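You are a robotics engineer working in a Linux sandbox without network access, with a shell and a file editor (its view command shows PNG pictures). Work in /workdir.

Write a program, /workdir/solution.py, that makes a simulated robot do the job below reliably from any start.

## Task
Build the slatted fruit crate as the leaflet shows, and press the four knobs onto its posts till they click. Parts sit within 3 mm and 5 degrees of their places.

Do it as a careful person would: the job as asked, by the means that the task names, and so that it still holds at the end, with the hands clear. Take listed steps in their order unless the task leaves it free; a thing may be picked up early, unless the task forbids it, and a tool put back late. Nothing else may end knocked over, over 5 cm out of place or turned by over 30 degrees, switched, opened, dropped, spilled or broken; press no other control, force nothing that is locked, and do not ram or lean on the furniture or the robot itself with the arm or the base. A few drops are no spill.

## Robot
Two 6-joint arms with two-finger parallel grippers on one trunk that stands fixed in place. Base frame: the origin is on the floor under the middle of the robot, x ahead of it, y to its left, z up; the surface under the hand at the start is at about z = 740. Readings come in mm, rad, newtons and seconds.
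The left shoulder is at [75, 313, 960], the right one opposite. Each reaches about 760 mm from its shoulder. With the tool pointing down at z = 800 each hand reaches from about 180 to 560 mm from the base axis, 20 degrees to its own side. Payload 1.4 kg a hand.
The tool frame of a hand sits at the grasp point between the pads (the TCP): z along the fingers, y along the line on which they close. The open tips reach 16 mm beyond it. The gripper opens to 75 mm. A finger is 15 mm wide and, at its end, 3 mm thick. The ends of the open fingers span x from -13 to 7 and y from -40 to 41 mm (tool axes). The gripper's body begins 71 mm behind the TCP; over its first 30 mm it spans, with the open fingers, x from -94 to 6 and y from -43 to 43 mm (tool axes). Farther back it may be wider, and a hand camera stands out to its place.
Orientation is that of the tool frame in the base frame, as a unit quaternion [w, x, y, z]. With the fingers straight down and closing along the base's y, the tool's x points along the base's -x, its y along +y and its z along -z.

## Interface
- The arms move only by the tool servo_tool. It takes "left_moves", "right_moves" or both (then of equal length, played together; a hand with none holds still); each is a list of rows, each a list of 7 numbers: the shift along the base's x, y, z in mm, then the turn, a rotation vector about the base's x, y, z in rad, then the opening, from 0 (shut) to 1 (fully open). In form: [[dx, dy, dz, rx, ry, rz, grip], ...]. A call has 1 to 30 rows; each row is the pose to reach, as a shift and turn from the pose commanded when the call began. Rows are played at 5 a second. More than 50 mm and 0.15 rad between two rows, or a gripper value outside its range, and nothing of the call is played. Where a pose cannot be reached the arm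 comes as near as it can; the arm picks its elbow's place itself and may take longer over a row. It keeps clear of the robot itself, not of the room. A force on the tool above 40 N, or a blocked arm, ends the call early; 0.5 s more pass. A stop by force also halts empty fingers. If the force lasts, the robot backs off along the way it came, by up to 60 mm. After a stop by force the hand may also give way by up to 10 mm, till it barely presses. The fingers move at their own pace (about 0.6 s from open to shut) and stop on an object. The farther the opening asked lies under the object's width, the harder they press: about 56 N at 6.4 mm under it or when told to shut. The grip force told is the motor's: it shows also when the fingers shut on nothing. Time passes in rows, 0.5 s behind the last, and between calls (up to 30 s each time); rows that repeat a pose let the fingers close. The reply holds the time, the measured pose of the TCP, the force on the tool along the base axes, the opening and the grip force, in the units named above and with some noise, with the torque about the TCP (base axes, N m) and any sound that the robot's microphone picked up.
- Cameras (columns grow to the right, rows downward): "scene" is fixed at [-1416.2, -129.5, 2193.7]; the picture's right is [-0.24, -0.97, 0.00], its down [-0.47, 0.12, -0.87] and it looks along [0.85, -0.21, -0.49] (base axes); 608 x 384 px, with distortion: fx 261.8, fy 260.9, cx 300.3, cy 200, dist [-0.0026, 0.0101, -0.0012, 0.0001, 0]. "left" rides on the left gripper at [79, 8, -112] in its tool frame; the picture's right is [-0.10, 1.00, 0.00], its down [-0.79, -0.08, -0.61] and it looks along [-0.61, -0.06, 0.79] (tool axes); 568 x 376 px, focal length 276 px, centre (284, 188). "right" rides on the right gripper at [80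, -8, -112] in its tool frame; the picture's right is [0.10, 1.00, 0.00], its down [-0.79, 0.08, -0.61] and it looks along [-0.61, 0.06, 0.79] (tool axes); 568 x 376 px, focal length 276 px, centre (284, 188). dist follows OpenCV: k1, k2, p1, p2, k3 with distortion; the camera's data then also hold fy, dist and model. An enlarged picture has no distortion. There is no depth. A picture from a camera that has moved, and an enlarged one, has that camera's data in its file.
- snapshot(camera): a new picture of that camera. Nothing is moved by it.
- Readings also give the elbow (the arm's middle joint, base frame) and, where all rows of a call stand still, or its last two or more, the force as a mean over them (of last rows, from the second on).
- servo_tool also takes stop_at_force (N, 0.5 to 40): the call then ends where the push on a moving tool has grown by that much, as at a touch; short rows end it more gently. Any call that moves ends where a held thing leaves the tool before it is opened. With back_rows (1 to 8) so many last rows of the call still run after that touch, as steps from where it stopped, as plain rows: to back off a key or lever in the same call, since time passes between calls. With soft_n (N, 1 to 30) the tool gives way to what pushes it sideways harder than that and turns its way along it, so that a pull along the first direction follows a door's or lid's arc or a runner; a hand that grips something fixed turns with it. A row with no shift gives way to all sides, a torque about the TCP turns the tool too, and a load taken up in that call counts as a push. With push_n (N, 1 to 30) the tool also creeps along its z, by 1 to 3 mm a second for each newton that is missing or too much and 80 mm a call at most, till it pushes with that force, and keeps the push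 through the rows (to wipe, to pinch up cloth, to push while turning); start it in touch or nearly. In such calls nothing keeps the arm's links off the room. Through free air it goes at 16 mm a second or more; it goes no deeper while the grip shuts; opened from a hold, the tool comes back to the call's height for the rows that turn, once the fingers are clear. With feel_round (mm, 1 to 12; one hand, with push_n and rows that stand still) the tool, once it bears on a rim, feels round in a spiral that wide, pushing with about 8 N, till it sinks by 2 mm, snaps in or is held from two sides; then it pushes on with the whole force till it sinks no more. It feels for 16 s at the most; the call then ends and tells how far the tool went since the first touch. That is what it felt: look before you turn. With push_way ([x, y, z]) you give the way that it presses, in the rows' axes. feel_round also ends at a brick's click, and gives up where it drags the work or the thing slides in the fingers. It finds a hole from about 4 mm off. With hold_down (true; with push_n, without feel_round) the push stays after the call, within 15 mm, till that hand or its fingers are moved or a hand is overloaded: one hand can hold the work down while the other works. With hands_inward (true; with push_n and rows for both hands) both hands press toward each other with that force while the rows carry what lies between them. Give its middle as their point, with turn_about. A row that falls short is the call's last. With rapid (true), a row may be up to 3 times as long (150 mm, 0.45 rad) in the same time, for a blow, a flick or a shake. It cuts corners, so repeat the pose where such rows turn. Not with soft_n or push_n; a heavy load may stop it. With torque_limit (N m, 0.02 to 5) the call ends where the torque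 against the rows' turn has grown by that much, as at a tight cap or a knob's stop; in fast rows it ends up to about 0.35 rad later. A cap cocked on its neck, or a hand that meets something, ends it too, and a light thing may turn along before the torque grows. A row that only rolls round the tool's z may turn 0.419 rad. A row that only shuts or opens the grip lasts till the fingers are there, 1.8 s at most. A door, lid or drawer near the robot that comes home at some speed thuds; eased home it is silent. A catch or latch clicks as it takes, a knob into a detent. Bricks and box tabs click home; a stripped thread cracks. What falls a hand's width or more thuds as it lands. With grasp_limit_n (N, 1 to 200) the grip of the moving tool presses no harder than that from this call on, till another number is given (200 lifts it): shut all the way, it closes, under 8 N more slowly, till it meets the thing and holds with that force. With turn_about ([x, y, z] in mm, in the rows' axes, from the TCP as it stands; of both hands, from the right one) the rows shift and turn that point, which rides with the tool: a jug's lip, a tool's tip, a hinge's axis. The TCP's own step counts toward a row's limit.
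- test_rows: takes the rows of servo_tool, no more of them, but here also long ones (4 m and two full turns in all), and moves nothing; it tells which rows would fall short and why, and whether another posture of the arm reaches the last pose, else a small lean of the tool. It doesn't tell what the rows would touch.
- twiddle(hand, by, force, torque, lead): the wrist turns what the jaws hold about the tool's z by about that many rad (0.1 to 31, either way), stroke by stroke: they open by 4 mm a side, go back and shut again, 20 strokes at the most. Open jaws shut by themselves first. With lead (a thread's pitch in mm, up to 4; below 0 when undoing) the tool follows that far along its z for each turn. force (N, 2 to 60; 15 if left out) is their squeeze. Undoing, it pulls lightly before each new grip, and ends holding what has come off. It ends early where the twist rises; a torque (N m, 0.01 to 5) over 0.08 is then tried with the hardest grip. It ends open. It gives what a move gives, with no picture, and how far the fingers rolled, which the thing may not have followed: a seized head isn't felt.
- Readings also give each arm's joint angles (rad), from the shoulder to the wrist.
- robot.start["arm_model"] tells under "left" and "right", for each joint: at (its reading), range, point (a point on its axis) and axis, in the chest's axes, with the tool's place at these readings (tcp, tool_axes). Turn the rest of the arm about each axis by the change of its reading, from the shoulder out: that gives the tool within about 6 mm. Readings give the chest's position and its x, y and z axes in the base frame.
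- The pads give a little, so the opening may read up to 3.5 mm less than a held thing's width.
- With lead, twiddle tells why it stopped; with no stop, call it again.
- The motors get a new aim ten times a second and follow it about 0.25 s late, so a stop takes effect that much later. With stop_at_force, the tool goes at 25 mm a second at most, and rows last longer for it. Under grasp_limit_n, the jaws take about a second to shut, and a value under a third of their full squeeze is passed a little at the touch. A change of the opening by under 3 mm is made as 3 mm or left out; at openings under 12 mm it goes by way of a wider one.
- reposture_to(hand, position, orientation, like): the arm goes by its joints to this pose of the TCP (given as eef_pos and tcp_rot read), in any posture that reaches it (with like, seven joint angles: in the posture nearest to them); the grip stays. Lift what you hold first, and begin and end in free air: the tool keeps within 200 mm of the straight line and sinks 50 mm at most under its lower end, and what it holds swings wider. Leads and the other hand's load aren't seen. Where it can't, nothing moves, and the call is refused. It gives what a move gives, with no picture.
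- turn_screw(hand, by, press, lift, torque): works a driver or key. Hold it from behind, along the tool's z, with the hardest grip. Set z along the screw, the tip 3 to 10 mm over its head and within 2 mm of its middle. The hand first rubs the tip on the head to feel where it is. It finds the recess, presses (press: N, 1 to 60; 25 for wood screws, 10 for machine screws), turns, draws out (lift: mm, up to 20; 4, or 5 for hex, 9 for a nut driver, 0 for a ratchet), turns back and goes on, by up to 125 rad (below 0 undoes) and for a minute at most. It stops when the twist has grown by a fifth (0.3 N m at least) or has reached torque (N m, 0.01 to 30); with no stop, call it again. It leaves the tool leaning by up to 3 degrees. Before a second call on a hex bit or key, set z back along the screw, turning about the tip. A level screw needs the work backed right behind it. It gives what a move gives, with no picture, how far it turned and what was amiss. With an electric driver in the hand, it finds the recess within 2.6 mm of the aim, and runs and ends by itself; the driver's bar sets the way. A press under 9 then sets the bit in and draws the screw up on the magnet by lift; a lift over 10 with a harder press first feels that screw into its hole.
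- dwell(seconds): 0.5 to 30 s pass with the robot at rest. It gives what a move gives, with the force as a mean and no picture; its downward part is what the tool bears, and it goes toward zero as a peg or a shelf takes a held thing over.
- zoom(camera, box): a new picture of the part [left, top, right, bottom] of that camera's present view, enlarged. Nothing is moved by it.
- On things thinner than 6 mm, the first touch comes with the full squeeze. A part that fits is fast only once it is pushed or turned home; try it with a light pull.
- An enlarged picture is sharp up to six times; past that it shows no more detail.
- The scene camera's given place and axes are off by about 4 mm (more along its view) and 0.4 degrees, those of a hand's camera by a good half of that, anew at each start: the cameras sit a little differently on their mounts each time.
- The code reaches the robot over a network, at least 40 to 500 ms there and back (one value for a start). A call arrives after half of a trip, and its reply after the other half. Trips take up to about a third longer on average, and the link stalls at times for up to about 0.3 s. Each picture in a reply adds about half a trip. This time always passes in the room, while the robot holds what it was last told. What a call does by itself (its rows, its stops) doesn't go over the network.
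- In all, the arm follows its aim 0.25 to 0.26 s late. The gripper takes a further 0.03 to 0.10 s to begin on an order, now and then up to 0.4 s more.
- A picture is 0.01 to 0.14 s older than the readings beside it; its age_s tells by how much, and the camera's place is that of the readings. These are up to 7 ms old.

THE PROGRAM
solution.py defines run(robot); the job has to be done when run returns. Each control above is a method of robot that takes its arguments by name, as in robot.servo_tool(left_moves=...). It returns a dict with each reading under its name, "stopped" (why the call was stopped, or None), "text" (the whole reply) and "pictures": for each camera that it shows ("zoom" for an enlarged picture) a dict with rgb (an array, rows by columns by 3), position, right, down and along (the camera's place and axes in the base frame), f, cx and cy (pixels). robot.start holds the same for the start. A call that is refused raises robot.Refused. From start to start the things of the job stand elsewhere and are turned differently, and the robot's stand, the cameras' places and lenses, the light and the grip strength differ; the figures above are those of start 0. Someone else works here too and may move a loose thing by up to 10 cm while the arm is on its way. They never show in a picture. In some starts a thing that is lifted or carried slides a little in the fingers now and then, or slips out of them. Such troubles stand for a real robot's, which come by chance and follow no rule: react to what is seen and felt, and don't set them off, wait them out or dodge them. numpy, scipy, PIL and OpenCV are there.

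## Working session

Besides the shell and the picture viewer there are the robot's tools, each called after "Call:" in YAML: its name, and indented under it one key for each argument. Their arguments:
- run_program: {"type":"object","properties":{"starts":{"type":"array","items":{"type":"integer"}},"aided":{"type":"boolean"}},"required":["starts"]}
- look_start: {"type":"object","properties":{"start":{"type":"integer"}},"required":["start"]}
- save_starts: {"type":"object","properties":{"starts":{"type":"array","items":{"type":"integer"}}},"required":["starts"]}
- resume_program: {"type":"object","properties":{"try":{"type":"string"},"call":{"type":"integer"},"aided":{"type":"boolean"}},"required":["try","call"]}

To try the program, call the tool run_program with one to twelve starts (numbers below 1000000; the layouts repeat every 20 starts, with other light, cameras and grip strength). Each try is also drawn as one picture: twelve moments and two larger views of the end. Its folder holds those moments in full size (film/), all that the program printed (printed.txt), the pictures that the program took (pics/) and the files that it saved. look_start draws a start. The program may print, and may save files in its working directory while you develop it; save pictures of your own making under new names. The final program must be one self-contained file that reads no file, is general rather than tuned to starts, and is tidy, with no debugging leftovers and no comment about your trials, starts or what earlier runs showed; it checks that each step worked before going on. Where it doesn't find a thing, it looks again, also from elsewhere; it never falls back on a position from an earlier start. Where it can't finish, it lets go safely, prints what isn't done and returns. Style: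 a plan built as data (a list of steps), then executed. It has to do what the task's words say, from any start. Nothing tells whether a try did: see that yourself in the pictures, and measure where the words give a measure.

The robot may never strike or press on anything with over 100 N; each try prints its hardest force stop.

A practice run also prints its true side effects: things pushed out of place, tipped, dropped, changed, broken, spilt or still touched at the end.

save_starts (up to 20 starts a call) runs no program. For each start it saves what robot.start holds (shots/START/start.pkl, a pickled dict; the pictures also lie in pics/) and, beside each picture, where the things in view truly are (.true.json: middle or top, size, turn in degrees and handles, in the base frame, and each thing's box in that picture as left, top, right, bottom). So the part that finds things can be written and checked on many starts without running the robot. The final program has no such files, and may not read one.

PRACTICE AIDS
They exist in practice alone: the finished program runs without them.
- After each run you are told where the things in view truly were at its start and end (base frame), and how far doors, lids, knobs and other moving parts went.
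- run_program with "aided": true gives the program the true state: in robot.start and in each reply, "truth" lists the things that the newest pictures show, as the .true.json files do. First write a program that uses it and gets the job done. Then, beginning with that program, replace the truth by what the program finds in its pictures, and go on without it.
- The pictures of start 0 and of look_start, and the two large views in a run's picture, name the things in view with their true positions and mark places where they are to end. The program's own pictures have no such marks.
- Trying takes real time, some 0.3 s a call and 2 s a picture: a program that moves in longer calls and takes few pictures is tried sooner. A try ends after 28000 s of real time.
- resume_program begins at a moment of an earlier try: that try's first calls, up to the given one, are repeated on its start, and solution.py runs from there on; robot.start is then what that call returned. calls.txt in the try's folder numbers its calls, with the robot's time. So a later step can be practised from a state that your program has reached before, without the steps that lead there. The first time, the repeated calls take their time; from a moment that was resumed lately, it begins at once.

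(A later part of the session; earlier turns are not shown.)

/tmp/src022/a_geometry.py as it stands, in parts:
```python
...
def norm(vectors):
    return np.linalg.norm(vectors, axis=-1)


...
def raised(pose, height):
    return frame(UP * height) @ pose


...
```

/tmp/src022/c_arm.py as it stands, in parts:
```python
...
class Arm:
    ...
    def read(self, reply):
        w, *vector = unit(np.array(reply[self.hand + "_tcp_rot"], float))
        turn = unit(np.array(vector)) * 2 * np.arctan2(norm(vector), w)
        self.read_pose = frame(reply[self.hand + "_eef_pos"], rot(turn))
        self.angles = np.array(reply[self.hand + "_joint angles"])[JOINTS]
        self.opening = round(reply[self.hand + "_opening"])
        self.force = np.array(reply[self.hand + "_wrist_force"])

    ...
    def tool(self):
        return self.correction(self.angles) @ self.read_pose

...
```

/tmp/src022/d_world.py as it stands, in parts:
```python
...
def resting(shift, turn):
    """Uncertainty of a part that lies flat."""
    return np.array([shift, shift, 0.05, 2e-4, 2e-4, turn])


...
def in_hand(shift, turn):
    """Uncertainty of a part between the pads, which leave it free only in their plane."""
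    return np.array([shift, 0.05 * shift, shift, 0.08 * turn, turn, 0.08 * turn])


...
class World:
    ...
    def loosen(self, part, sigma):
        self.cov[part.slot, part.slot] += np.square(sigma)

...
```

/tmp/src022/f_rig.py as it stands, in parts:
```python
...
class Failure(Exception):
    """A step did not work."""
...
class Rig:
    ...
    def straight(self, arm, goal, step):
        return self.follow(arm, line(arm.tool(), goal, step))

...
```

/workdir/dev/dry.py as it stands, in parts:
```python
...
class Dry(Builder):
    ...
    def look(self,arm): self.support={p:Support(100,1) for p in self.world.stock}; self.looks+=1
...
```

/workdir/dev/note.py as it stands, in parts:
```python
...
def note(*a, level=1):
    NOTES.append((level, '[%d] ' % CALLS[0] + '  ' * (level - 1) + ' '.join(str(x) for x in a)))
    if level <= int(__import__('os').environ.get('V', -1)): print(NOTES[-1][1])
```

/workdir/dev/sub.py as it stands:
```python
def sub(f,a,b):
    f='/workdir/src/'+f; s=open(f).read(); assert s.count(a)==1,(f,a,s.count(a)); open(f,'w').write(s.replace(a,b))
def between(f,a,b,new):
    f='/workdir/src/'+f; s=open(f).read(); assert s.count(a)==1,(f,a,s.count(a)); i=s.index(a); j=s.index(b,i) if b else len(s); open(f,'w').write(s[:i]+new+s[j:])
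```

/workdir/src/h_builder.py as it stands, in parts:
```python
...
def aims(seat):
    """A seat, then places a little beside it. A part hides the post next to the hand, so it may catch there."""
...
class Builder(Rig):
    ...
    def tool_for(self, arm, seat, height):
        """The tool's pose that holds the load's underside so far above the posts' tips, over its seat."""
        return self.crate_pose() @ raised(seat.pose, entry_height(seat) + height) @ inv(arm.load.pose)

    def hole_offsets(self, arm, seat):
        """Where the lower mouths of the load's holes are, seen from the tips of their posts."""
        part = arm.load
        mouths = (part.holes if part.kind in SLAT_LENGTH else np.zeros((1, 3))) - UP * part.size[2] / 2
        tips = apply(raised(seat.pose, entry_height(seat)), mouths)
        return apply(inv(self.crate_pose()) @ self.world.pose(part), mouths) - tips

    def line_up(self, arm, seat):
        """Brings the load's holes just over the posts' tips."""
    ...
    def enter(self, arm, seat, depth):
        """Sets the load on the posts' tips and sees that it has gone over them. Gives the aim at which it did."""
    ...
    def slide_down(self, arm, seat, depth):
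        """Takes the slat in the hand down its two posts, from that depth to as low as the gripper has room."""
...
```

View /workdir/dev/t.png

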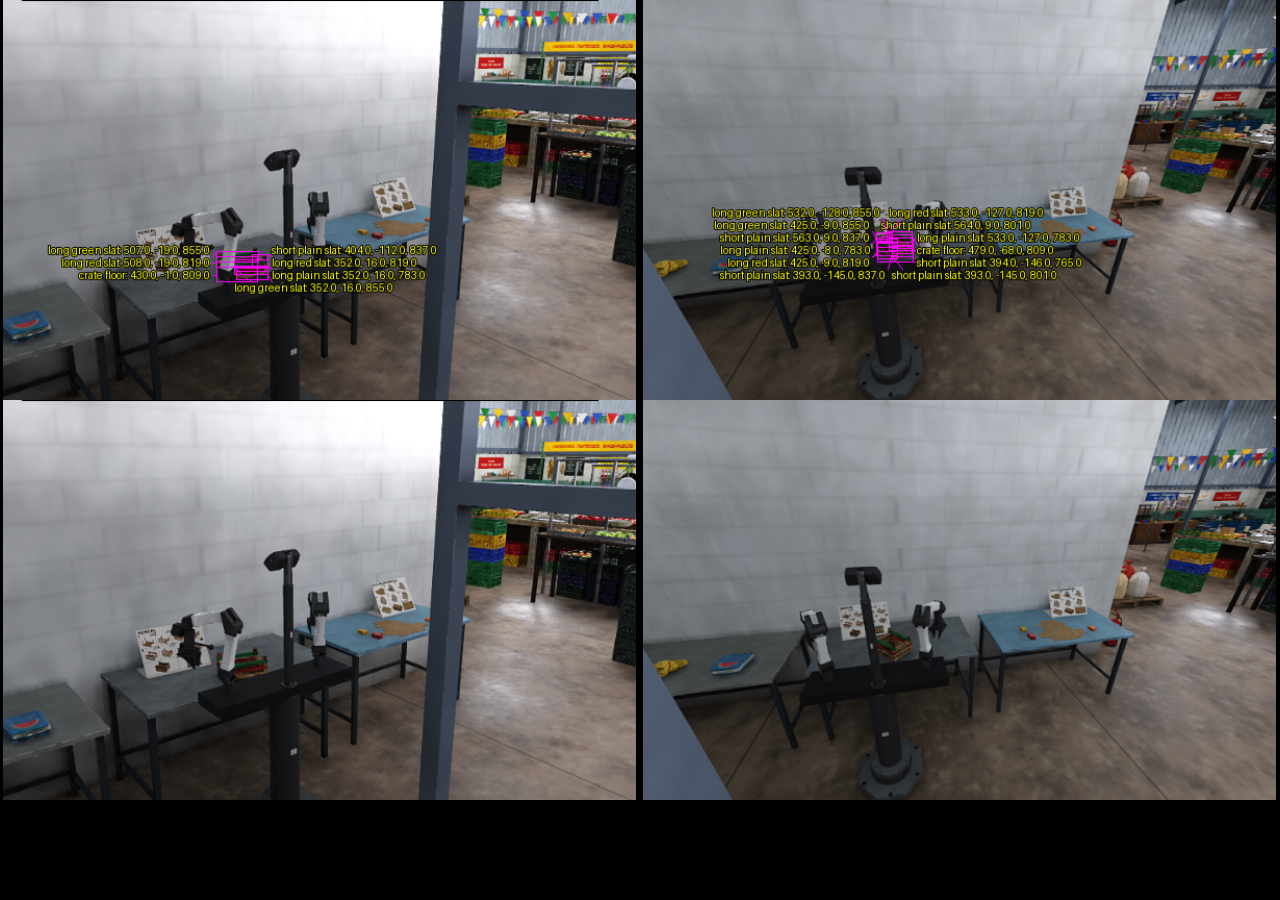

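```bash
cd /workdir; python3 - <<'EOF'
import re,glob,numpy as np
np.set_printoptions(precision=1,suppress=True,linewidth=200)
rows=[]
for d in sorted(sum((glob.glob('/workdir/runs/'+a+'*') for a in ('019','020','021','022')),[])):
    L=open(d+'/notes.txt').read().splitlines()
    for i,l in enumerate(L):
        if ' take ' in l: take=l; n=0
        if ' entered ' in l:
            m=re.findall(r'\[(.*?)\]',l); o=np.array(m[1].split(),float); f=np.array(m[2].split(),float)
            rows.append((d[-12:],m[0],n,o,f,re.search(r'take (\w+ .*?) \[',take).group(1))); n+=1
z=np.array([r[3][2::3].max() for r in rows if len(r[3])==6]); print(len(z),np.histogram(z,np.arange(-15,6)))
z=np.array([r[3][2::3].max() for r in rows if len(r[3])==3]); print(len(z),np.histogram(z,np.arange(-15,6)))
for r in rows:
    if r[3][2::3].max()>(-7 if len(r[3])==6 else -5.2): print(*r)
EOF
```

```text
591 (array([ 19,  41, 119, 142, 147,  73,  32,   1,   0,   2,   0,   3,   0,   2,   5,   3,   0,   0,   0,   0]), array([-15, -14, -13, -12, -11, -10,  -9,  -8,  -7,  -6,  -5,  -4,  -3,  -2,  -1,   0,   1,   2,   3,   4,   5]))
204 (array([ 0,  0,  1,  6, 21, 35, 54, 40, 20, 10,  2,  1, 12,  2,  0,  0,  0,  0,  0,  0]), array([-15, -14, -13, -12, -11, -10,  -9,  -8,  -7,  -6,  -5,  -4,  -3,  -2,  -1,   0,   1,   2,   3,   4,   5]))
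019_start503 608 0 [ 1.6  0.2 -5.1] [0.1 0.3 1.7] right knob
019_start507 484 0 [ -0.5   0.8  -1.    0.5  -0.9 -22. ] [-1.  -2.1  9. ] right long green slat
019_start507 494 1 [ -0.6  -0.2  -0.8  -0.   -0.6 -16.5] [-3.  -2.8 15.8] right long green slat
019_start507 504 2 [-1.3  0.3 -0.9 -1.2 -0.5 -6.3] [-4.4 -3.4 15.4] right long green slat
019_start507 512 3 [-1.5  1.6 -1.3 -1.5 -0.  -6. ] [-4.9 -3.5 13.2] right long green slat
019_start509 277 0 [  0.2  -0.1   0.1  -0.9   0.5 -22.2] [-2.1 -0.8  9.2] right long red slat
019_start509 297 2 [ -0.1   0.4   0.7  -1.    0.9 -20.1] [-1.9 -2.1 14.2] right long red slat
019_start509 305 3 [ 1.3 -4.2 -0.9  1.3 -0.8 -5.2] [-3.7 -3.7 16.4] right long red slat
019_start517 471 0 [-0.4  0.1 -2.2] [ 5.3 -1.7  6.6] left knob
019_start517 537 0 [-1.5 -1.1 -4.4] [-0.3 -0.6  2.3] left knob
019_start517 545 1 [-0.1 -1.2 -5. ] [-0.3 -0.2  0.2] left knob
020_start609 273 0 [ 0.8 -0.7 -0.   0.8 -2.1 -0.9] [-2.6 -2.3 19.9] right long red slat
020_start609 390 0 [ -0.3   0.3  -0.8  -1.    1.1 -18.7] [-0.3 -0.1  6.2] right long green slat
020_start609 492 0 [-2.3  0.4 -1.3] [ 6.  -1.6 10.1] left knob
020_start611 389 0 [ 0.2 -0.2 -6.4  2.  -0.3 -1.2] [ 7.8 -2.   5.2] left short plain slat
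021_start614 304 0 [ 0.7 -0.9 -7.1  0.8 -0.9 -6. ] [-4.3  2.  -1.3] left short plain slat
021_start634 544 0 [-1.6 -0.2 -2.1] [ 5.7 -1.5  7.3] left knob
021_start643 491 0 [-0.   0.7 -2.5] [3.4 1.9 8.5] right knob
021_start643 497 1 [-0.4 -0.7 -2.4] [2.6 1.3 9.6] right knob
021_start643 505 2 [-0.5 -0.7 -2.3] [1.2 1.4 9.8] right knob
021_start643 511 3 [-0.8 -0.7 -2.4] [2.8 1.9 9.9] right knob
021_start643 541 0 [-0.4  0.5 -2.3] [2.8 1.7 9.2] right knob
021_start643 547 1 [-0.7 -0.6 -2.4] [ 1.6  0.4 11.2] right knob
021_start643 555 2 [-0.1 -0.8 -2.2] [2.5 1.  9.6] right knob
021_start643 561 3 [ 0.2  0.  -2.3] [2.1 1.1 9.5] right knob
021_start643 593 0 [-0.2 -0.2 -2.3] [1.5 0.4 7.7] right knob
022_start802 518 0 [-0.7  0.  -3.7] [2.4 1.6 2.6] right knob
022_start803 313 0 [ 0.7  0.7 -8.4  0.7  0.7 -5.9] [-0.2  0.7  0.4] right long red slat
022_start803 325 1 [-0.7 -3.1 -3.9 -0.7 -1.2 -3.9] [ 5.   3.2 14.6] right long red slat
022_start803 333 2 [ 0.2  3.4 -4.   0.2  0.8 -6.7] [ 4.4  2.7 14.1] right long red slat
022_start803 343 3 [ 0.2 -4.5 -3.9  0.2 -1.4 -6.9] [-3.3 -1.   7.6] right long red slat
022_start803 573 0 [ 1.2 -1.1 -1.7] [-7.4 -6.   2.9] right knob
022_start814 525 0 [ 1.2 -1.1 -3. ] [ 5.6 -2.8  7.9] left knob
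```

```bash
cd /workdir; cat > /tmp/p.py <<'EOF'
exec(open('/workdir/dev/sub.py').read())
between('h_builder.py','    def enter(self, arm, seat, depth):','    def slide_down(','''    def enter(self, arm, seat, depth):
        """Sets the load on the posts' tips and sees that it has gone over them. Gives the aim at which it did."""
        for aim in aims(seat):
            self.line_up(arm, aim)
            for _ in range(2):
                stopped = self.straight(arm, self.tool_for(arm, aim, -depth), 3)["stopped"]
                self.world.loosen(arm.load, in_hand(2.0, 0.06))
                self.world.loosen(self.crate, resting(1.0, 0.005))
                self.look(arm)
                offsets = self.hole_offsets(arm, seat)
                sunk, aside = -offsets[:, 2].max(), norm(offsets[:, :2]).max()
                note("entered", offsets.ravel().round(1), arm.force, stopped)  # DEV
                if self.clicked or (not stopped and sunk > depth / 2 and aside < 5):
                    return aim
                only_lags = not stopped and sunk > 3.2 and arm.force[2] < 6
                if not only_lags:
                    break
            self.straight(arm, raised(arm.tool(), depth + 8), 4)
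            self.world.loosen(arm.load, in_hand(1.0, 0.03))
            self.look(arm)
        raise Failure(f"the {arm.load} would not go onto the posts")

''')
EOF
cat dev/sub.py; python3 /tmp/p.py; grep -n -A26 "def enter" src/h_builder.py | tail -8; python3 dev/build.py; rm -rf /tmp/src023; cp -r src /tmp/src023; export OMP_NUM_THREADS=1 OPENBLAS_NUM_THREADS=1; python3 dev/dry.py 3 18 2>&1 | grep -v "^\["
```

```text
def sub(f,a,b):
    f='/workdir/src/'+f; s=open(f).read(); assert s.count(a)==1,(f,a,s.count(a)); open(f,'w').write(s.replace(a,b))
def between(f,a,b,new):
    f='/workdir/src/'+f; s=open(f).read(); assert s.count(a)==1,(f,a,s.count(a)); i=s.index(a); j=s.index(b,i) if b else len(s); open(f,'w').write(s[:i]+new+s[j:])
371-            self.look(arm)
372-        raise Failure(f"the {arm.load} would not go onto the posts")
373-
374-    def slide_down(self, arm, seat, depth):
375-        """Takes the slat in the hand down its two posts, from that depth to as low as the gripper has room."""
376-        heights = np.arange(-depth, 2 - entry_height(seat), -2.0)
377-        clear = self.world.clearances([self.tool_for(arm, seat, h) for h in heights], WORK_OPENING - 2) > 2.5
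378-        last = heights[max(0, np.cumprod(clear).sum() - 1)]
2429 lines dev
18 OK moves 1 pulls 1 crate [ 400. -200.] -1.0 looks 138 calls 209 rows 1340 11s
3 OK moves 2 pulls 1 crate [ 436. -180.] -10.0 looks 144 calls 220 rows 1372 14s
```

Call:
run_program:
  starts: [805,812,813,815,816,817,818,819,823,829,837,849]

```text
start 805: the program ran to its end; ended at 847 s after 582 calls; force stops 0; side effects: none; picture: runs/023_start805/film.png
truly, at the start (base frame, mm): crate floor middle [603.0, -78.0, 809.0], turned -7.0 degrees; short plain slat middle [396.0, -81.0, 749.0], turned -65.0 degrees; short plain slat middle [476.0, 128.0, 749.0], turned 5.0 degrees; long plain slat middle [514.0, -440.0, 749.0], turned -3.0 degrees; long plain slat middle [588.0, -269.0, 749.0], turned -10.0 degrees; short plain slat middle [604.0, 469.0, 749.0], turned -8.0 degrees; short plain slat middle [558.0, 287.0, 749.0], turned 176.0 degrees; long red slat middle [628.0, -635.0, 749.0], turned 14.0 degrees; long red slat middle [534.0, -495.0, 749.0], turned 1.0 degrees; short plain slat middle [586.0, 212.0, 749.0], turned -10.0 degrees; short plain slat middle [439.0, 355.0, 749.0], turned -179.0 degrees; long green slat middle [507.0, -552.0, 749.0], turned -2.0 degrees; long green slat middle [501.0, -344.0, 749.0], turned -4.0 degrees; corner knob middle [366.0, -266.0, 752.0], turned -161.0 degrees; corner knob middle [684.0, 81.0, 752.0], turned -107.0 degrees; corner knob middle [422.0, 42.0, 752.0], turned -143.0 degrees
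truly, at the end (base frame, mm): crate floor middle [455.0, -38.0, 809.0], turned 64.0 degrees; short plain slat middle [404.0, -141.0, 765.0], turned 153.0 degrees; short plain slat middle [505.0, 65.0, 765.0], turned -26.0 degrees; long plain slat middle [383.0, -2.0, 783.0], turned 64.0 degrees; long plain slat middle [527.0, -73.0, 783.0], turned 64.0 degrees; short plain slat middle [404.0, -141.0, 837.0], turned -26.0 degrees; short plain slat middle [404.0, -140.0, 801.0], turned 154.0 degrees; long red slat middle [383.0, -3.0, 819.0], turned 64.0 degrees; long red slat middle [527.0, -74.0, 819.0], turned 64.0 degrees; short plain slat middle [506.0, 65.0, 801.0], turned -27.0 degrees; short plain slat middle [505.0, 66.0, 837.0], turned 154.0 degrees; long green slat middle [383.0, -3.0, 855.0], turned 64.0 degrees; long green slat middle [526.0, -74.0, 855.0], turned 64.0 degrees; corner knob middle [332.0, -105.0, 877.0], turned -143.0 degrees; corner knob middle [475.0, -176.0, 877.0], turned -147.0 degrees; corner knob middle [577.0, 30.0, 877.0], turned -147.0 degrees
The crate is built.
calls 582 cpu 120 sim 847

start 812: the program ran to its end; ended at 817 s after 560 calls; force stops 0; side effects: none; picture: runs/023_start812/film.png
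truly, at the start (base frame, mm): crate floor middle [578.0, 14.0, 809.0], turned 2.0 degrees; short plain slat middle [541.0, 157.0, 749.0], turned 8.0 degrees; short plain slat middle [581.0, 215.0, 749.0], turned -177.0 degrees; long plain slat middle [496.0, -334.0, 749.0], turned -1.0 degrees; long plain slat middle [604.0, -152.0, 749.0], turned 8.0 degrees; short plain slat middle [540.0, 281.0, 749.0], turned -11.0 degrees; short plain slat middle [541.0, 346.0, 749.0], turned -3.0 degrees; long red slat middle [575.0, -223.0, 749.0], turned 0.0 degrees; long red slat middle [555.0, -389.0, 749.0], turned 177.0 degrees; short plain slat middle [582.0, 397.0, 749.0], turned 3.0 degrees; short plain slat middle [571.0, 461.0, 749.0], turned -4.0 degrees; long green slat middle [589.0, -452.0, 749.0], turned 2.0 degrees; long green slat middle [551.0, -280.0, 749.0], turned -5.0 degrees; corner knob middle [356.0, 400.0, 752.0], turned -67.0 degrees; corner knob middle [351.0, 81.0, 752.0], turned 39.0 degrees; corner knob middle [390.0, 222.0, 752.0], turned 118.0 degrees
truly, at the end (base frame, mm): crate floor middle [412.0, 39.0, 809.0], turned 89.0 degrees; short plain slat middle [411.0, -76.0, 837.0], turned 0.0 degrees; short plain slat middle [413.0, 154.0, 765.0], turned 180.0 degrees; long plain slat middle [332.0, 39.0, 783.0], turned 89.0 degrees; long plain slat middle [492.0, 39.0, 783.0], turned 89.0 degrees; short plain slat middle [411.0, -75.0, 765.0], turned -1.0 degrees; short plain slat middle [413.0, 153.0, 801.0], turned -1.0 degrees; long red slat middle [492.0, 38.0, 819.0], turned 89.0 degrees; long red slat middle [331.0, 39.0, 819.0], turned -90.0 degrees; short plain slat middle [411.0, -75.0, 801.0], turned -1.0 degrees; short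 plain slat middle [413.0, 154.0, 837.0], turned -1.0 degrees; long green slat middle [332.0, 41.0, 855.0], turned 90.0 degrees; long green slat middle [491.0, 38.0, 855.0], turned 89.0 degrees; corner knob middle [333.0, 155.0, 877.0], turned -115.0 degrees; corner knob middle [491.0, -77.0, 877.0], turned 12.0 degrees; corner knob middle [493.0, 153.0, 877.0], turned -3.0 degrees
The crate is built.
calls 560 cpu 117 sim 816

start 813: the program ran to its end; ended at 903 s after 650 calls; force stops 0; side effects: none; picture: runs/023_start813/film.png
truly, at the start (base frame, mm): crate floor middle [514.0, -181.0, 809.0], turned -1.0 degrees; short plain slat middle [550.0, -43.0, 749.0], turned -5.0 degrees; short plain slat middle [503.0, 32.0, 749.0], turned 172.0 degrees; long plain slat middle [545.0, -537.0, 749.0], turned 4.0 degrees; long plain slat middle [547.0, -332.0, 749.0], turned -8.0 degrees; short plain slat middle [533.0, 94.0, 749.0], turned 5.0 degrees; short plain slat middle [535.0, 172.0, 749.0], turned 8.0 degrees; long red slat middle [563.0, -412.0, 749.0], turned 3.0 degrees; long red slat middle [536.0, -599.0, 749.0], turned -3.0 degrees; short plain slat middle [349.0, 249.0, 749.0], turned 83.0 degrees; short plain slat middle [624.0, 266.0, 749.0], turned -177.0 degrees; long green slat middle [533.0, -714.0, 749.0], turned 9.0 degrees; long green slat middle [517.0, -472.0, 749.0], turned 4.0 degrees; corner knob middle [351.0, -2.0, 752.0], turned -145.0 degrees; corner knob middle [409.0, 307.0, 752.0], turned 96.0 degrees; corner knob middle [629.0, 323.0, 752.0], turned 53.0 degrees
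truly, at the end (base frame, mm): crate floor middle [408.0, -59.0, 809.0], turned 88.0 degrees; short plain slat middle [404.0, -174.0, 801.0], turned -3.0 degrees; short plain slat middle [404.0, -173.0, 837.0], turned 178.0 degrees; long plain slat middle [329.0, -56.0, 783.0], turned 88.0 degrees; long plain slat middle [489.0, -62.0, 783.0], turned 88.0 degrees; short plain slat middle [404.0, -174.0, 765.0], turned -2.0 degrees; short plain slat middle [413.0, 57.0, 765.0], turned -2.0 degrees; long red slat middle [488.0, -62.0, 819.0], turned 87.0 degrees; long red slat middle [329.0, -56.0, 819.0], turned 88.0 degrees; short plain slat middle [414.0, 56.0, 837.0], turned -2.0 degrees; short plain slat middle [412.0, 57.0, 801.0], turned 178.0 degrees; long green slat middle [329.0, -56.0, 855.0], turned 88.0 degrees; long green slat middle [488.0, -63.0, 855.0], turned 88.0 degrees; corner knob middle [484.0, -177.0, 877.0], turned -83.0 degrees; corner knob middle [324.0, -170.0, 877.0], turned 35.0 degrees; corner knob middle [333.0, 60.0, 877.0], turned 11.0 degrees
The crate is built.
calls 650 cpu 143 sim 903

start 815: the program ran to its end; ended at 755 s after 545 calls; force stops 0; side effects: none; picture: runs/023_start815/film.png
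truly, at the start (base frame, mm): crate floor middle [427.0, -190.0, 809.0], turned 3.0 degrees; short plain slat middle [530.0, 22.0, 749.0], turned -2.0 degrees; short plain slat middle [461.0, 76.0, 749.0], turned 4.0 degrees; long plain slat middle [487.0, -490.0, 749.0], turned 0.0 degrees; long plain slat middle [505.0, -335.0, 749.0], turned -4.0 degrees; short plain slat middle [324.0, 201.0, 749.0], turned 88.0 degrees; short plain slat middle [548.0, 151.0, 749.0], turned 12.0 degrees; long red slat middle [470.0, -384.0, 749.0], turned 0.0 degrees; long red slat middle [581.0, -575.0, 749.0], turned -14.0 degrees; short plain slat middle [531.0, 225.0, 749.0], turned -6.0 degrees; short plain slat middle [544.0, 384.0, 749.0], turned 141.0 degrees; long green slat middle [447.0, -709.0, 749.0], turned 178.0 degrees; long green slat middle [505.0, -434.0, 749.0], turned -3.0 degrees; corner knob middle [550.0, -47.0, 752.0], turned -86.0 degrees; corner knob middle [354.0, -50.0, 752.0], turned -121.0 degrees; corner knob middle [288.0, -33.0, 752.0], turned -35.0 degrees
truly, at the end (base frame, mm): crate floor middle [400.0, -202.0, 809.0], turned 1.0 degrees; short plain slat middle [515.0, -199.0, 801.0], turned 91.0 degrees; short plain slat middle [515.0, -199.0, 765.0], turned 91.0 degrees; long plain slat middle [399.0, -122.0, 783.0], turned 1.0 degrees; long plain slat middle [403.0, -281.0, 783.0], turned 1.0 degrees; short plain slat middle [515.0, -200.0, 837.0], turned 91.0 degrees; short plain slat middle [286.0, -203.0, 765.0], turned -89.0 degrees; long red slat middle [402.0, -281.0, 819.0], turned 1.0 degrees; short plain slat middle [285.0, -203.0, 801.0], turned -89.0 degrees; short plain slat middle [285.0, -203.0, 837.0], turned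 91.0 degrees; long green slat middle [398.0, -122.0, 855.0], turned -179.0 degrees; long green slat middle [402.0, -282.0, 855.0], turned 1.0 degrees; corner knob middle [287.0, -284.0, 877.0], turned -80.0 degrees; corner knob middle [517.0, -279.0, 877.0], turned 158.0 degrees
The crate is built.
calls 545 cpu 124 sim 755

start 816: the program ran to its end; ended at 792 s after 564 calls; force stops 0; side effects: none; picture: runs/023_start816/film.png
truly, at the start (base frame, mm): crate floor middle [449.0, -182.0, 809.0], turned 14.0 degrees; short plain slat middle [496.0, 68.0, 749.0], turned 9.0 degrees; short plain slat middle [462.0, -24.0, 749.0], turned -2.0 degrees; long plain slat middle [468.0, -490.0, 749.0], turned 5.0 degrees; long plain slat middle [463.0, -337.0, 749.0], turned -2.0 degrees; short plain slat middle [532.0, 135.0, 749.0], turned -1.0 degrees; short plain slat middle [513.0, 190.0, 749.0], turned -5.0 degrees; long red slat middle [409.0, -384.0, 749.0], turned 0.0 degrees; long red slat middle [470.0, -546.0, 749.0], turned 0.0 degrees; short plain slat middle [533.0, 245.0, 749.0], turned -1.0 degrees; short plain slat middle [391.0, 318.0, 749.0], turned -164.0 degrees; long green slat middle [433.0, -648.0, 749.0], turned 27.0 degrees; long green slat middle [458.0, -433.0, 749.0], turned -2.0 degrees; corner knob middle [331.0, 217.0, 752.0], turned -170.0 degrees; corner knob middle [340.0, 55.0, 752.0], turned 95.0 degrees; corner knob middle [620.0, 8.0, 752.0], turned -23.0 degrees
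truly, at the end (base frame, mm): crate floor middle [439.0, -119.0, 809.0], turned 41.0 degrees; short plain slat middle [353.0, -195.0, 837.0], turned -49.0 degrees; short plain slat middle [526.0, -43.0, 801.0], turned -48.0 degrees; long plain slat middle [387.0, -58.0, 783.0], turned 42.0 degrees; long plain slat middle [492.0, -179.0, 783.0], turned 41.0 degrees; short plain slat middle [526.0, -43.0, 765.0], turned -49.0 degrees; short plain slat middle [353.0, -195.0, 765.0], turned -48.0 degrees; long red slat middle [492.0, -180.0, 819.0], turned 41.0 degrees; long red slat middle [387.0, -59.0, 819.0], turned 42.0 degrees; short plain slat middle [353.0, -195.0, 801.0], turned -48.0 degrees; short plain slat middle [525.0, -43.0, 837.0], turned 131.0 degrees; long green slat middle [387.0, -60.0, 855.0], turned 41.0 degrees; long green slat middle [492.0, -179.0, 855.0], turned 42.0 degrees; corner knob middle [300.0, -135.0, 877.0], turned 148.0 degrees; corner knob middle [406.0, -255.0, 877.0], turned 50.0 degrees; corner knob middle [473.0, 17.0, 877.0], turned -30.0 degrees
The crate is built.
calls 564 cpu 137 sim 792

start 817: the program ran to its end; ended at 778 s after 573 calls; force stops 0; side effects: none; picture: runs/023_start817/film.png
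truly, at the start (base frame, mm): crate floor middle [534.0, 45.0, 809.0], turned -90.0 degrees; short plain slat middle [537.0, 301.0, 749.0], turned 22.0 degrees; short plain slat middle [345.0, 183.0, 749.0], turned 94.0 degrees; long plain slat middle [502.0, -299.0, 749.0], turned -5.0 degrees; long plain slat middle [496.0, -134.0, 749.0], turned 4.0 degrees; short plain slat middle [411.0, 304.0, 749.0], turned 88.0 degrees; short plain slat middle [562.0, 397.0, 749.0], turned 6.0 degrees; long red slat middle [537.0, -193.0, 749.0], turned 1.0 degrees; long red slat middle [606.0, -370.0, 749.0], turned 179.0 degrees; short plain slat middle [522.0, 455.0, 749.0], turned -2.0 degrees; short plain slat middle [606.0, 587.0, 749.0], turned 130.0 degrees; long green slat middle [466.0, -483.0, 749.0], turned -174.0 degrees; long green slat middle [545.0, -237.0, 749.0], turned 0.0 degrees; corner knob middle [501.0, 525.0, 752.0], turned 33.0 degrees; corner knob middle [392.0, 54.0, 752.0], turned -92.0 degrees; corner knob middle [370.0, 463.0, 752.0], turned 51.0 degrees
truly, at the end (base frame, mm): crate floor middle [485.0, 63.0, 809.0], turned -121.0 degrees; short plain slat middle [425.0, -34.0, 765.0], turned -31.0 degrees; short plain slat middle [545.0, 162.0, 765.0], turned 149.0 degrees; long plain slat middle [417.0, 104.0, 783.0], turned 59.0 degrees; long plain slat middle [554.0, 21.0, 783.0], turned 59.0 degrees; short plain slat middle [545.0, 161.0, 801.0], turned -31.0 degrees; short plain slat middle [425.0, -34.0, 801.0], turned -31.0 degrees; long red slat middle [554.0, 21.0, 819.0], turned 59.0 degrees; long red slat middle [418.0, 105.0, 819.0], turned -121.0 degrees; short plain slat middle [545.0, 161.0, 837.0], turned -31.0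 degrees; short plain slat middle [425.0, -35.0, 837.0], turned -31.0 degrees; long green slat middle [417.0, 104.0, 855.0], turned -121.0 degrees; long green slat middle [554.0, 23.0, 855.0], turned 58.0 degrees; corner knob middle [357.0, 7.0, 877.0], turned -38.0 degrees; corner knob middle [614.0, 120.0, 877.0], turned -99.0 degrees; corner knob middle [477.0, 203.0, 877.0], turned 79.0 degrees
The crate is built.
calls 573 cpu 115 sim 778

start 818: the program ran to its end; ended at 662 s after 500 calls; force stops 0; side effects: none; picture: runs/023_start818/film.png
truly, at the start (base frame, mm): crate floor middle [547.0, -186.0, 809.0], turned 169.0 degrees; short plain slat middle [502.0, 38.0, 749.0], turned 2.0 degrees; short plain slat middle [504.0, -8.0, 749.0], turned 179.0 degrees; long plain slat middle [584.0, -482.0, 749.0], turned -2.0 degrees; long plain slat middle [455.0, -332.0, 749.0], turned 0.0 degrees; short plain slat middle [484.0, 140.0, 749.0], turned -1.0 degrees; short plain slat middle [559.0, 234.0, 749.0], turned -17.0 degrees; long red slat middle [456.0, -395.0, 749.0], turned -1.0 degrees; long red slat middle [468.0, -552.0, 749.0], turned 2.0 degrees; short plain slat middle [597.0, 366.0, 749.0], turned 168.0 degrees; short plain slat middle [364.0, 388.0, 749.0], turned 172.0 degrees; long green slat middle [436.0, -655.0, 749.0], turned -151.0 degrees; long green slat middle [470.0, -438.0, 749.0], turned 0.0 degrees; corner knob middle [300.0, 31.0, 752.0], turned 47.0 degrees; corner knob middle [304.0, 126.0, 752.0], turned 16.0 degrees; corner knob middle [301.0, -47.0, 752.0], turned -18.0 degrees
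truly, at the end (base frame, mm): crate floor middle [411.0, -193.0, 809.0], turned 178.0 degrees; short plain slat middle [525.0, -197.0, 801.0], turned 89.0 degrees; short plain slat middle [525.0, -196.0, 765.0], turned -91.0 degrees; long plain slat middle [413.0, -114.0, 783.0], turned -2.0 degrees; long plain slat middle [409.0, -274.0, 783.0], turned -2.0 degrees; short plain slat middle [296.0, -191.0, 765.0], turned -92.0 degrees; short plain slat middle [296.0, -189.0, 801.0], turned -92.0 degrees; long red slat middle [409.0, -273.0, 819.0], turned -1.0 degrees; long red slat middle [414.0, -114.0, 819.0], turned -2.0 degrees; short plain slat middle [295.0, -189.0, 837.0], turned 88.0 degrees; short plain slat middle [525.0, -197.0, 837.0], turned -91.0 degrees; long green slat middle [413.0, -114.0, 855.0], turned 178.0 degrees; long green slat middle [408.0, -273.0, 855.0], turned -1.0 degrees; corner knob middle [524.0, -276.0, 877.0], turned -42.0 degrees; corner knob middle [294.0, -270.0, 877.0], turned -57.0 degrees; corner knob middle [298.0, -110.0, 877.0], turned 45.0 degrees
The crate is built.
calls 500 cpu 100 sim 662

start 819: the program ran to its end; ended at 838 s after 553 calls; force stops 0; side effects: none; picture: runs/023_start819/film.png
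truly, at the start (base frame, mm): crate floor middle [590.0, -118.0, 809.0], turned 170.0 degrees; short plain slat middle [482.0, 71.0, 749.0], turned -1.0 degrees; short plain slat middle [396.0, 209.0, 749.0], turned 90.0 degrees; long plain slat middle [502.0, -440.0, 749.0], turned 1.0 degrees; long plain slat middle [475.0, -289.0, 749.0], turned 1.0 degrees; short plain slat middle [554.0, 217.0, 749.0], turned -62.0 degrees; short plain slat middle [344.0, 260.0, 749.0], turned -97.0 degrees; long red slat middle [493.0, -347.0, 749.0], turned 0.0 degrees; long red slat middle [508.0, -518.0, 749.0], turned 14.0 degrees; short plain slat middle [529.0, 463.0, 749.0], turned -150.0 degrees; short plain slat middle [541.0, 371.0, 749.0], turned -1.0 degrees; long green slat middle [543.0, -635.0, 749.0], turned -19.0 degrees; long green slat middle [509.0, -394.0, 749.0], turned -1.0 degrees; corner knob middle [372.0, -155.0, 752.0], turned -54.0 degrees; corner knob middle [404.0, -18.0, 752.0], turned -42.0 degrees; corner knob middle [461.0, 204.0, 752.0], turned 1.0 degrees
truly, at the end (base frame, mm): crate floor middle [462.0, -116.0, 809.0], turned 161.0 degrees; short plain slat middle [570.0, -155.0, 765.0], turned 71.0 degrees; short plain slat middle [570.0, -154.0, 801.0], turned 71.0 degrees; long plain slat middle [487.0, -41.0, 783.0], turned -19.0 degrees; long plain slat middle [436.0, -193.0, 783.0], turned -19.0 degrees; short plain slat middle [353.0, -78.0, 765.0], turned -109.0 degrees; short plain slat middle [570.0, -155.0, 837.0], turned -109.0 degrees; long red slat middle [435.0, -192.0, 819.0], turned -19.0 degrees; long red slat middle [488.0, -41.0, 819.0], turned -19.0 degrees; short plain slat middle [354.0, -78.0, 837.0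], turned 71.0 degrees; short plain slat middle [354.0, -78.0, 801.0], turned -109.0 degrees; long green slat middle [487.0, -41.0, 855.0], turned -19.0 degrees; long green slat middle [435.0, -192.0, 855.0], turned -19.0 degrees; corner knob middle [597.0, -79.0, 877.0], turned -81.0 degrees; corner knob middle [380.0, -3.0, 877.0], turned 62.0 degrees; corner knob middle [544.0, -230.0, 877.0], turned 119.0 degrees
The crate is built.
calls 553 cpu 115 sim 838

start 823: the program ran to its end; ended at 919 s after 623 calls; force stops 0; side effects: none; picture: runs/023_start823/film.png
truly, at the start (base frame, mm): crate floor middle [437.0, -171.0, 809.0], turned 10.0 degrees; short plain slat middle [329.0, 8.0, 749.0], turned -13.0 degrees; short plain slat middle [410.0, 71.0, 749.0], turned 0.0 degrees; long plain slat middle [494.0, -500.0, 749.0], turned -180.0 degrees; long plain slat middle [498.0, -339.0, 749.0], turned 10.0 degrees; short plain slat middle [333.0, 136.0, 749.0], turned -4.0 degrees; short plain slat middle [338.0, 198.0, 749.0], turned -1.0 degrees; long red slat middle [210.0, -293.0, 749.0], turned -99.0 degrees; long red slat middle [352.0, -562.0, 749.0], turned -10.0 degrees; short plain slat middle [435.0, 252.0, 749.0], turned -1.0 degrees; short plain slat middle [286.0, 363.0, 749.0], turned -27.0 degrees; long green slat middle [334.0, -680.0, 749.0], turned -9.0 degrees; long green slat middle [495.0, -431.0, 749.0], turned -170.0 degrees; corner knob middle [251.0, -110.0, 752.0], turned 97.0 degrees; corner knob middle [278.0, 73.0, 752.0], turned 3.0 degrees; corner knob middle [490.0, 401.0, 752.0], turned 83.0 degrees
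truly, at the end (base frame, mm): crate floor middle [428.0, -37.0, 809.0], turned 24.0 degrees; short plain slat middle [533.0, 9.0, 837.0], turned -66.0 degrees; short plain slat middle [324.0, -85.0, 801.0], turned -66.0 degrees; long plain slat middle [395.0, 36.0, 783.0], turned -156.0 degrees; long plain slat middle [460.0, -110.0, 783.0], turned 24.0 degrees; short plain slat middle [532.0, 9.0, 765.0], turned -66.0 degrees; short plain slat middle [323.0, -84.0, 765.0], turned -66.0 degrees; long red slat middle [395.0, 35.0, 819.0], turned -156.0 degrees; long red slat middle [461.0, -111.0, 819.0], turned 24.0 degrees; short plain slat middle [532.0, 10.0, 801.0], turned -66.0 degrees; short plain slat middle [324.0, -85.0, 837.0], turned -66.0 degrees; long green slat middle [396.0, 35.0, 855.0], turned 24.0 degrees; long green slat middle [460.0, -111.0, 855.0], turned -156.0 degrees; corner knob middle [566.0, -63.0, 877.0], turned 33.0 degrees; corner knob middle [356.0, -157.0, 877.0], turned -31.0 degrees; corner knob middle [500.0, 83.0, 877.0], turned 44.0 degrees
The crate is built.
calls 623 cpu 136 sim 918

start 829: the program ran to its end; ended at 968 s after 682 calls; force stops 0; side effects: none; picture: runs/023_start829/film.png
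truly, at the start (base frame, mm): crate floor middle [543.0, -109.0, 809.0], turned -99.0 degrees; short plain slat middle [390.0, -93.0, 749.0], turned 81.0 degrees; short plain slat middle [564.0, 110.0, 749.0], turned -24.0 degrees; long plain slat middle [530.0, -428.0, 749.0], turned 180.0 degrees; long plain slat middle [520.0, -280.0, 749.0], turned 0.0 degrees; short plain slat middle [553.0, 194.0, 749.0], turned 4.0 degrees; short plain slat middle [577.0, 248.0, 749.0], turned 1.0 degrees; long red slat middle [495.0, -333.0, 749.0], turned -4.0 degrees; long red slat middle [670.0, -523.0, 749.0], turned -6.0 degrees; short plain slat middle [580.0, 298.0, 749.0], turned 5.0 degrees; short plain slat middle [555.0, 350.0, 749.0], turned 0.0 degrees; long green slat middle [630.0, -616.0, 749.0], turned -179.0 degrees; long green slat middle [520.0, -388.0, 749.0], turned 0.0 degrees; corner knob middle [414.0, 385.0, 752.0], turned 26.0 degrees; corner knob middle [398.0, 104.0, 752.0], turned -147.0 degrees; corner knob middle [592.0, 413.0, 752.0], turned -109.0 degrees
truly, at the end (base frame, mm): crate floor middle [465.0, -88.0, 809.0], turned -156.0 degrees; short plain slat middle [569.0, -42.0, 801.0], turned 114.0 degrees; short plain slat middle [360.0, -134.0, 837.0], turned -66.0 degrees; long plain slat middle [432.0, -16.0, 783.0], turned -156.0 degrees; long plain slat middle [497.0, -162.0, 783.0], turned 24.0 degrees; short plain slat middle [570.0, -43.0, 765.0], turned -66.0 degrees; short plain slat middle [360.0, -135.0, 765.0], turned -67.0 degrees; long red slat middle [497.0, -161.0, 819.0], turned 23.0 degrees; long red slat middle [432.0, -15.0, 819.0], turned 24.0 degrees; short plain slat middle [360.0, -134.0, 801.0], turned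 -66.0 degrees; short plain slat middle [570.0, -43.0, 837.0], turned -66.0 degrees; long green slat middle [433.0, -15.0, 855.0], turned -156.0 degrees; long green slat middle [496.0, -162.0, 855.0], turned 24.0 degrees; corner knob middle [538.0, 31.0, 877.0], turned -18.0 degrees; corner knob middle [602.0, -115.0, 877.0], turned -178.0 degrees; corner knob middle [327.0, -61.0, 877.0], turned -176.0 degrees
The crate is built.
calls 682 cpu 240 sim 968

start 837: the program ran to its end; ended at 951 s after 567 calls; force stops 0; side effects: none; picture: runs/023_start837/film.png
truly, at the start (base frame, mm): crate floor middle [534.0, 45.0, 809.0], turned -90.0 degrees; short plain slat middle [537.0, 301.0, 749.0], turned 22.0 degrees; short plain slat middle [345.0, 183.0, 749.0], turned 94.0 degrees; long plain slat middle [502.0, -299.0, 749.0], turned -5.0 degrees; long plain slat middle [496.0, -135.0, 749.0], turned 4.0 degrees; short plain slat middle [411.0, 304.0, 749.0], turned 88.0 degrees; short plain slat middle [563.0, 397.0, 749.0], turned 6.0 degrees; long red slat middle [537.0, -194.0, 749.0], turned 1.0 degrees; long red slat middle [606.0, -370.0, 749.0], turned 179.0 degrees; short plain slat middle [522.0, 455.0, 749.0], turned -2.0 degrees; short plain slat middle [606.0, 587.0, 749.0], turned 130.0 degrees; long green slat middle [466.0, -483.0, 749.0], turned -174.0 degrees; long green slat middle [545.0, -238.0, 749.0], turned 0.0 degrees; corner knob middle [501.0, 525.0, 752.0], turned 33.0 degrees; corner knob middle [392.0, 54.0, 752.0], turned -92.0 degrees; corner knob middle [370.0, 462.0, 752.0], turned 51.0 degrees
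truly, at the end (base frame, mm): crate floor middle [485.0, 64.0, 809.0], turned -129.0 degrees; short plain slat middle [412.0, -24.0, 765.0], turned -39.0 degrees; short plain slat middle [558.0, 152.0, 765.0], turned 141.0 degrees; long plain slat middle [424.0, 114.0, 783.0], turned 51.0 degrees; long plain slat middle [546.0, 13.0, 783.0], turned 51.0 degrees; short plain slat middle [557.0, 153.0, 801.0], turned -39.0 degrees; short plain slat middle [412.0, -25.0, 801.0], turned -39.0 degrees; long red slat middle [547.0, 12.0, 819.0], turned 51.0 degrees; long red slat middle [423.0, 114.0, 819.0], turned -129.0 degrees; short plain slat middle [557.0, 152.0, 837.0], turned -39.0 degrees; short plain slat middle [413.0, -25.0, 837.0], turned -39.0 degrees; long green slat middle [424.0, 115.0, 855.0], turned -129.0 degrees; long green slat middle [547.0, 13.0, 855.0], turned 51.0 degrees; corner knob middle [350.0, 26.0, 877.0], turned -37.0 degrees; corner knob middle [620.0, 102.0, 877.0], turned -97.0 degrees; corner knob middle [474.0, -76.0, 877.0], turned -20.0 degrees
The crate is built.
calls 567 cpu 119 sim 951

start 849: the program ran to its end; ended at 691 s after 510 calls; force stops 0; side effects: none; picture: runs/023_start849/film.png
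truly, at the start (base frame, mm): crate floor middle [543.0, -109.0, 809.0], turned -99.0 degrees; short plain slat middle [390.0, -93.0, 749.0], turned 81.0 degrees; short plain slat middle [564.0, 110.0, 749.0], turned -24.0 degrees; long plain slat middle [530.0, -428.0, 749.0], turned 180.0 degrees; long plain slat middle [520.0, -280.0, 749.0], turned 0.0 degrees; short plain slat middle [553.0, 194.0, 749.0], turned 4.0 degrees; short plain slat middle [577.0, 248.0, 749.0], turned 1.0 degrees; long red slat middle [495.0, -333.0, 749.0], turned -4.0 degrees; long red slat middle [670.0, -523.0, 749.0], turned -6.0 degrees; short plain slat middle [580.0, 298.0, 749.0], turned 5.0 degrees; short plain slat middle [555.0, 350.0, 749.0], turned 0.0 degrees; long green slat middle [630.0, -616.0, 749.0], turned -179.0 degrees; long green slat middle [520.0, -388.0, 749.0], turned 0.0 degrees; corner knob middle [414.0, 385.0, 752.0], turned 26.0 degrees; corner knob middle [398.0, 104.0, 752.0], turned -147.0 degrees; corner knob middle [592.0, 413.0, 752.0], turned -109.0 degrees
truly, at the end (base frame, mm): crate floor middle [460.0, -63.0, 809.0], turned -128.0 degrees; short plain slat middle [388.0, -153.0, 801.0], turned 142.0 degrees; short plain slat middle [532.0, 26.0, 765.0], turned -39.0 degrees; long plain slat middle [398.0, -14.0, 783.0], turned -128.0 degrees; long plain slat middle [522.0, -114.0, 783.0], turned 52.0 degrees; short plain slat middle [389.0, -153.0, 765.0], turned -38.0 degrees; short plain slat middle [530.0, 27.0, 801.0], turned -38.0 degrees; long red slat middle [523.0, -113.0, 819.0], turned 52.0 degrees; long red slat middle [397.0, -15.0, 819.0], turned 52.0 degrees; short plain slat middle [531.0, 26.0, 837.0], turned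 -38.0 degrees; short plain slat middle [389.0, -153.0, 837.0], turned -38.0 degrees; long green slat middle [398.0, -13.0, 855.0], turned -128.0 degrees; long green slat middle [523.0, -113.0, 855.0], turned 52.0 degrees; corner knob middle [326.0, -104.0, 877.0], turned -179.0 degrees; corner knob middle [451.0, -203.0, 877.0], turned -68.0 degrees
The crate is built.
calls 510 cpu 103 sim 691
```

```bash
cd /workdir; for d in runs/023_*; do echo "== $d"; grep -h "FAIL\|lost at\|pushed home\|stance\|route \|pressed False\|short of\| push " $d/notes.txt | cut -c1-200; echo "entered: $(grep -c 'entered' $d/notes.txt) pressed True: $(grep -c 'pressed True' $d/notes.txt) heard: $(grep -o 'heard.*' $d/notes.txt | sort | uniq -c | tr '\n' ';' | cut -c1-250)"; done; diff -r src /tmp/src023 && echo same
```

```text
== runs/023_start805
entered: 16 pressed True: 4 heard:       4 heard: snap'];
== runs/023_start812
entered: 18 pressed True: 4 heard:       4 heard: snap'];
== runs/023_start813
[371] lost at [ 526. -604.  777.]
[371] FAIL two long red slats: the long red slat slipped out of the fingers
entered: 16 pressed True: 4 heard:       4 heard: snap'];
== runs/023_start815
[425] FAIL four knobs: the knob is no longer where it was
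entered: 16 pressed True: 4 heard:       4 heard: snap'];
== runs/023_start816
entered: 19 pressed True: 4 heard:       4 heard: snap'];
== runs/023_start817
[153] FAIL two long plain slats: the long plain slat is no longer where it was
[249] lost at [559. 396. 779.]
[249] FAIL second two short slats: the short plain slat slipped out of the fingers
entered: 16 pressed True: 4 heard:       4 heard: snap'];
== runs/023_start818
entered: 17 pressed True: 4 heard:       4 heard: snap'];
== runs/023_start819
entered: 17 pressed True: 4 heard:       4 heard: snap'];
== runs/023_start823
[223] lost at [ 491. -489.  922.]
[223] FAIL two long plain slats: the long plain slat slipped out of the fingers
[363] lost at [ 249. -302.  891.]
[363] FAIL two long red slats: the long red slat slipped out of the fingers
entered: 16 pressed True: 4 heard:       4 heard: snap'];      1 heard: thud'];
== runs/023_start829
[83] FAIL first two short slats: the short plain slat is no longer where it was
[558] FAIL four knobs: the knob would not go onto the posts
entered: 24 pressed True: 4 heard:       4 heard: snap'];
== runs/023_start837
[178] FAIL two long plain slats: the long plain slat is no longer where it was
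[182] FAIL two long plain slats: the long plain slat is no longer where it was
entered: 16 pressed True: 4 heard:       4 heard: snap'];
== runs/023_start849
[238] FAIL two long red slats: the long red slat is no longer where it was
entered: 16 pressed True: 4 heard:       4 heard: snap'];
same
```

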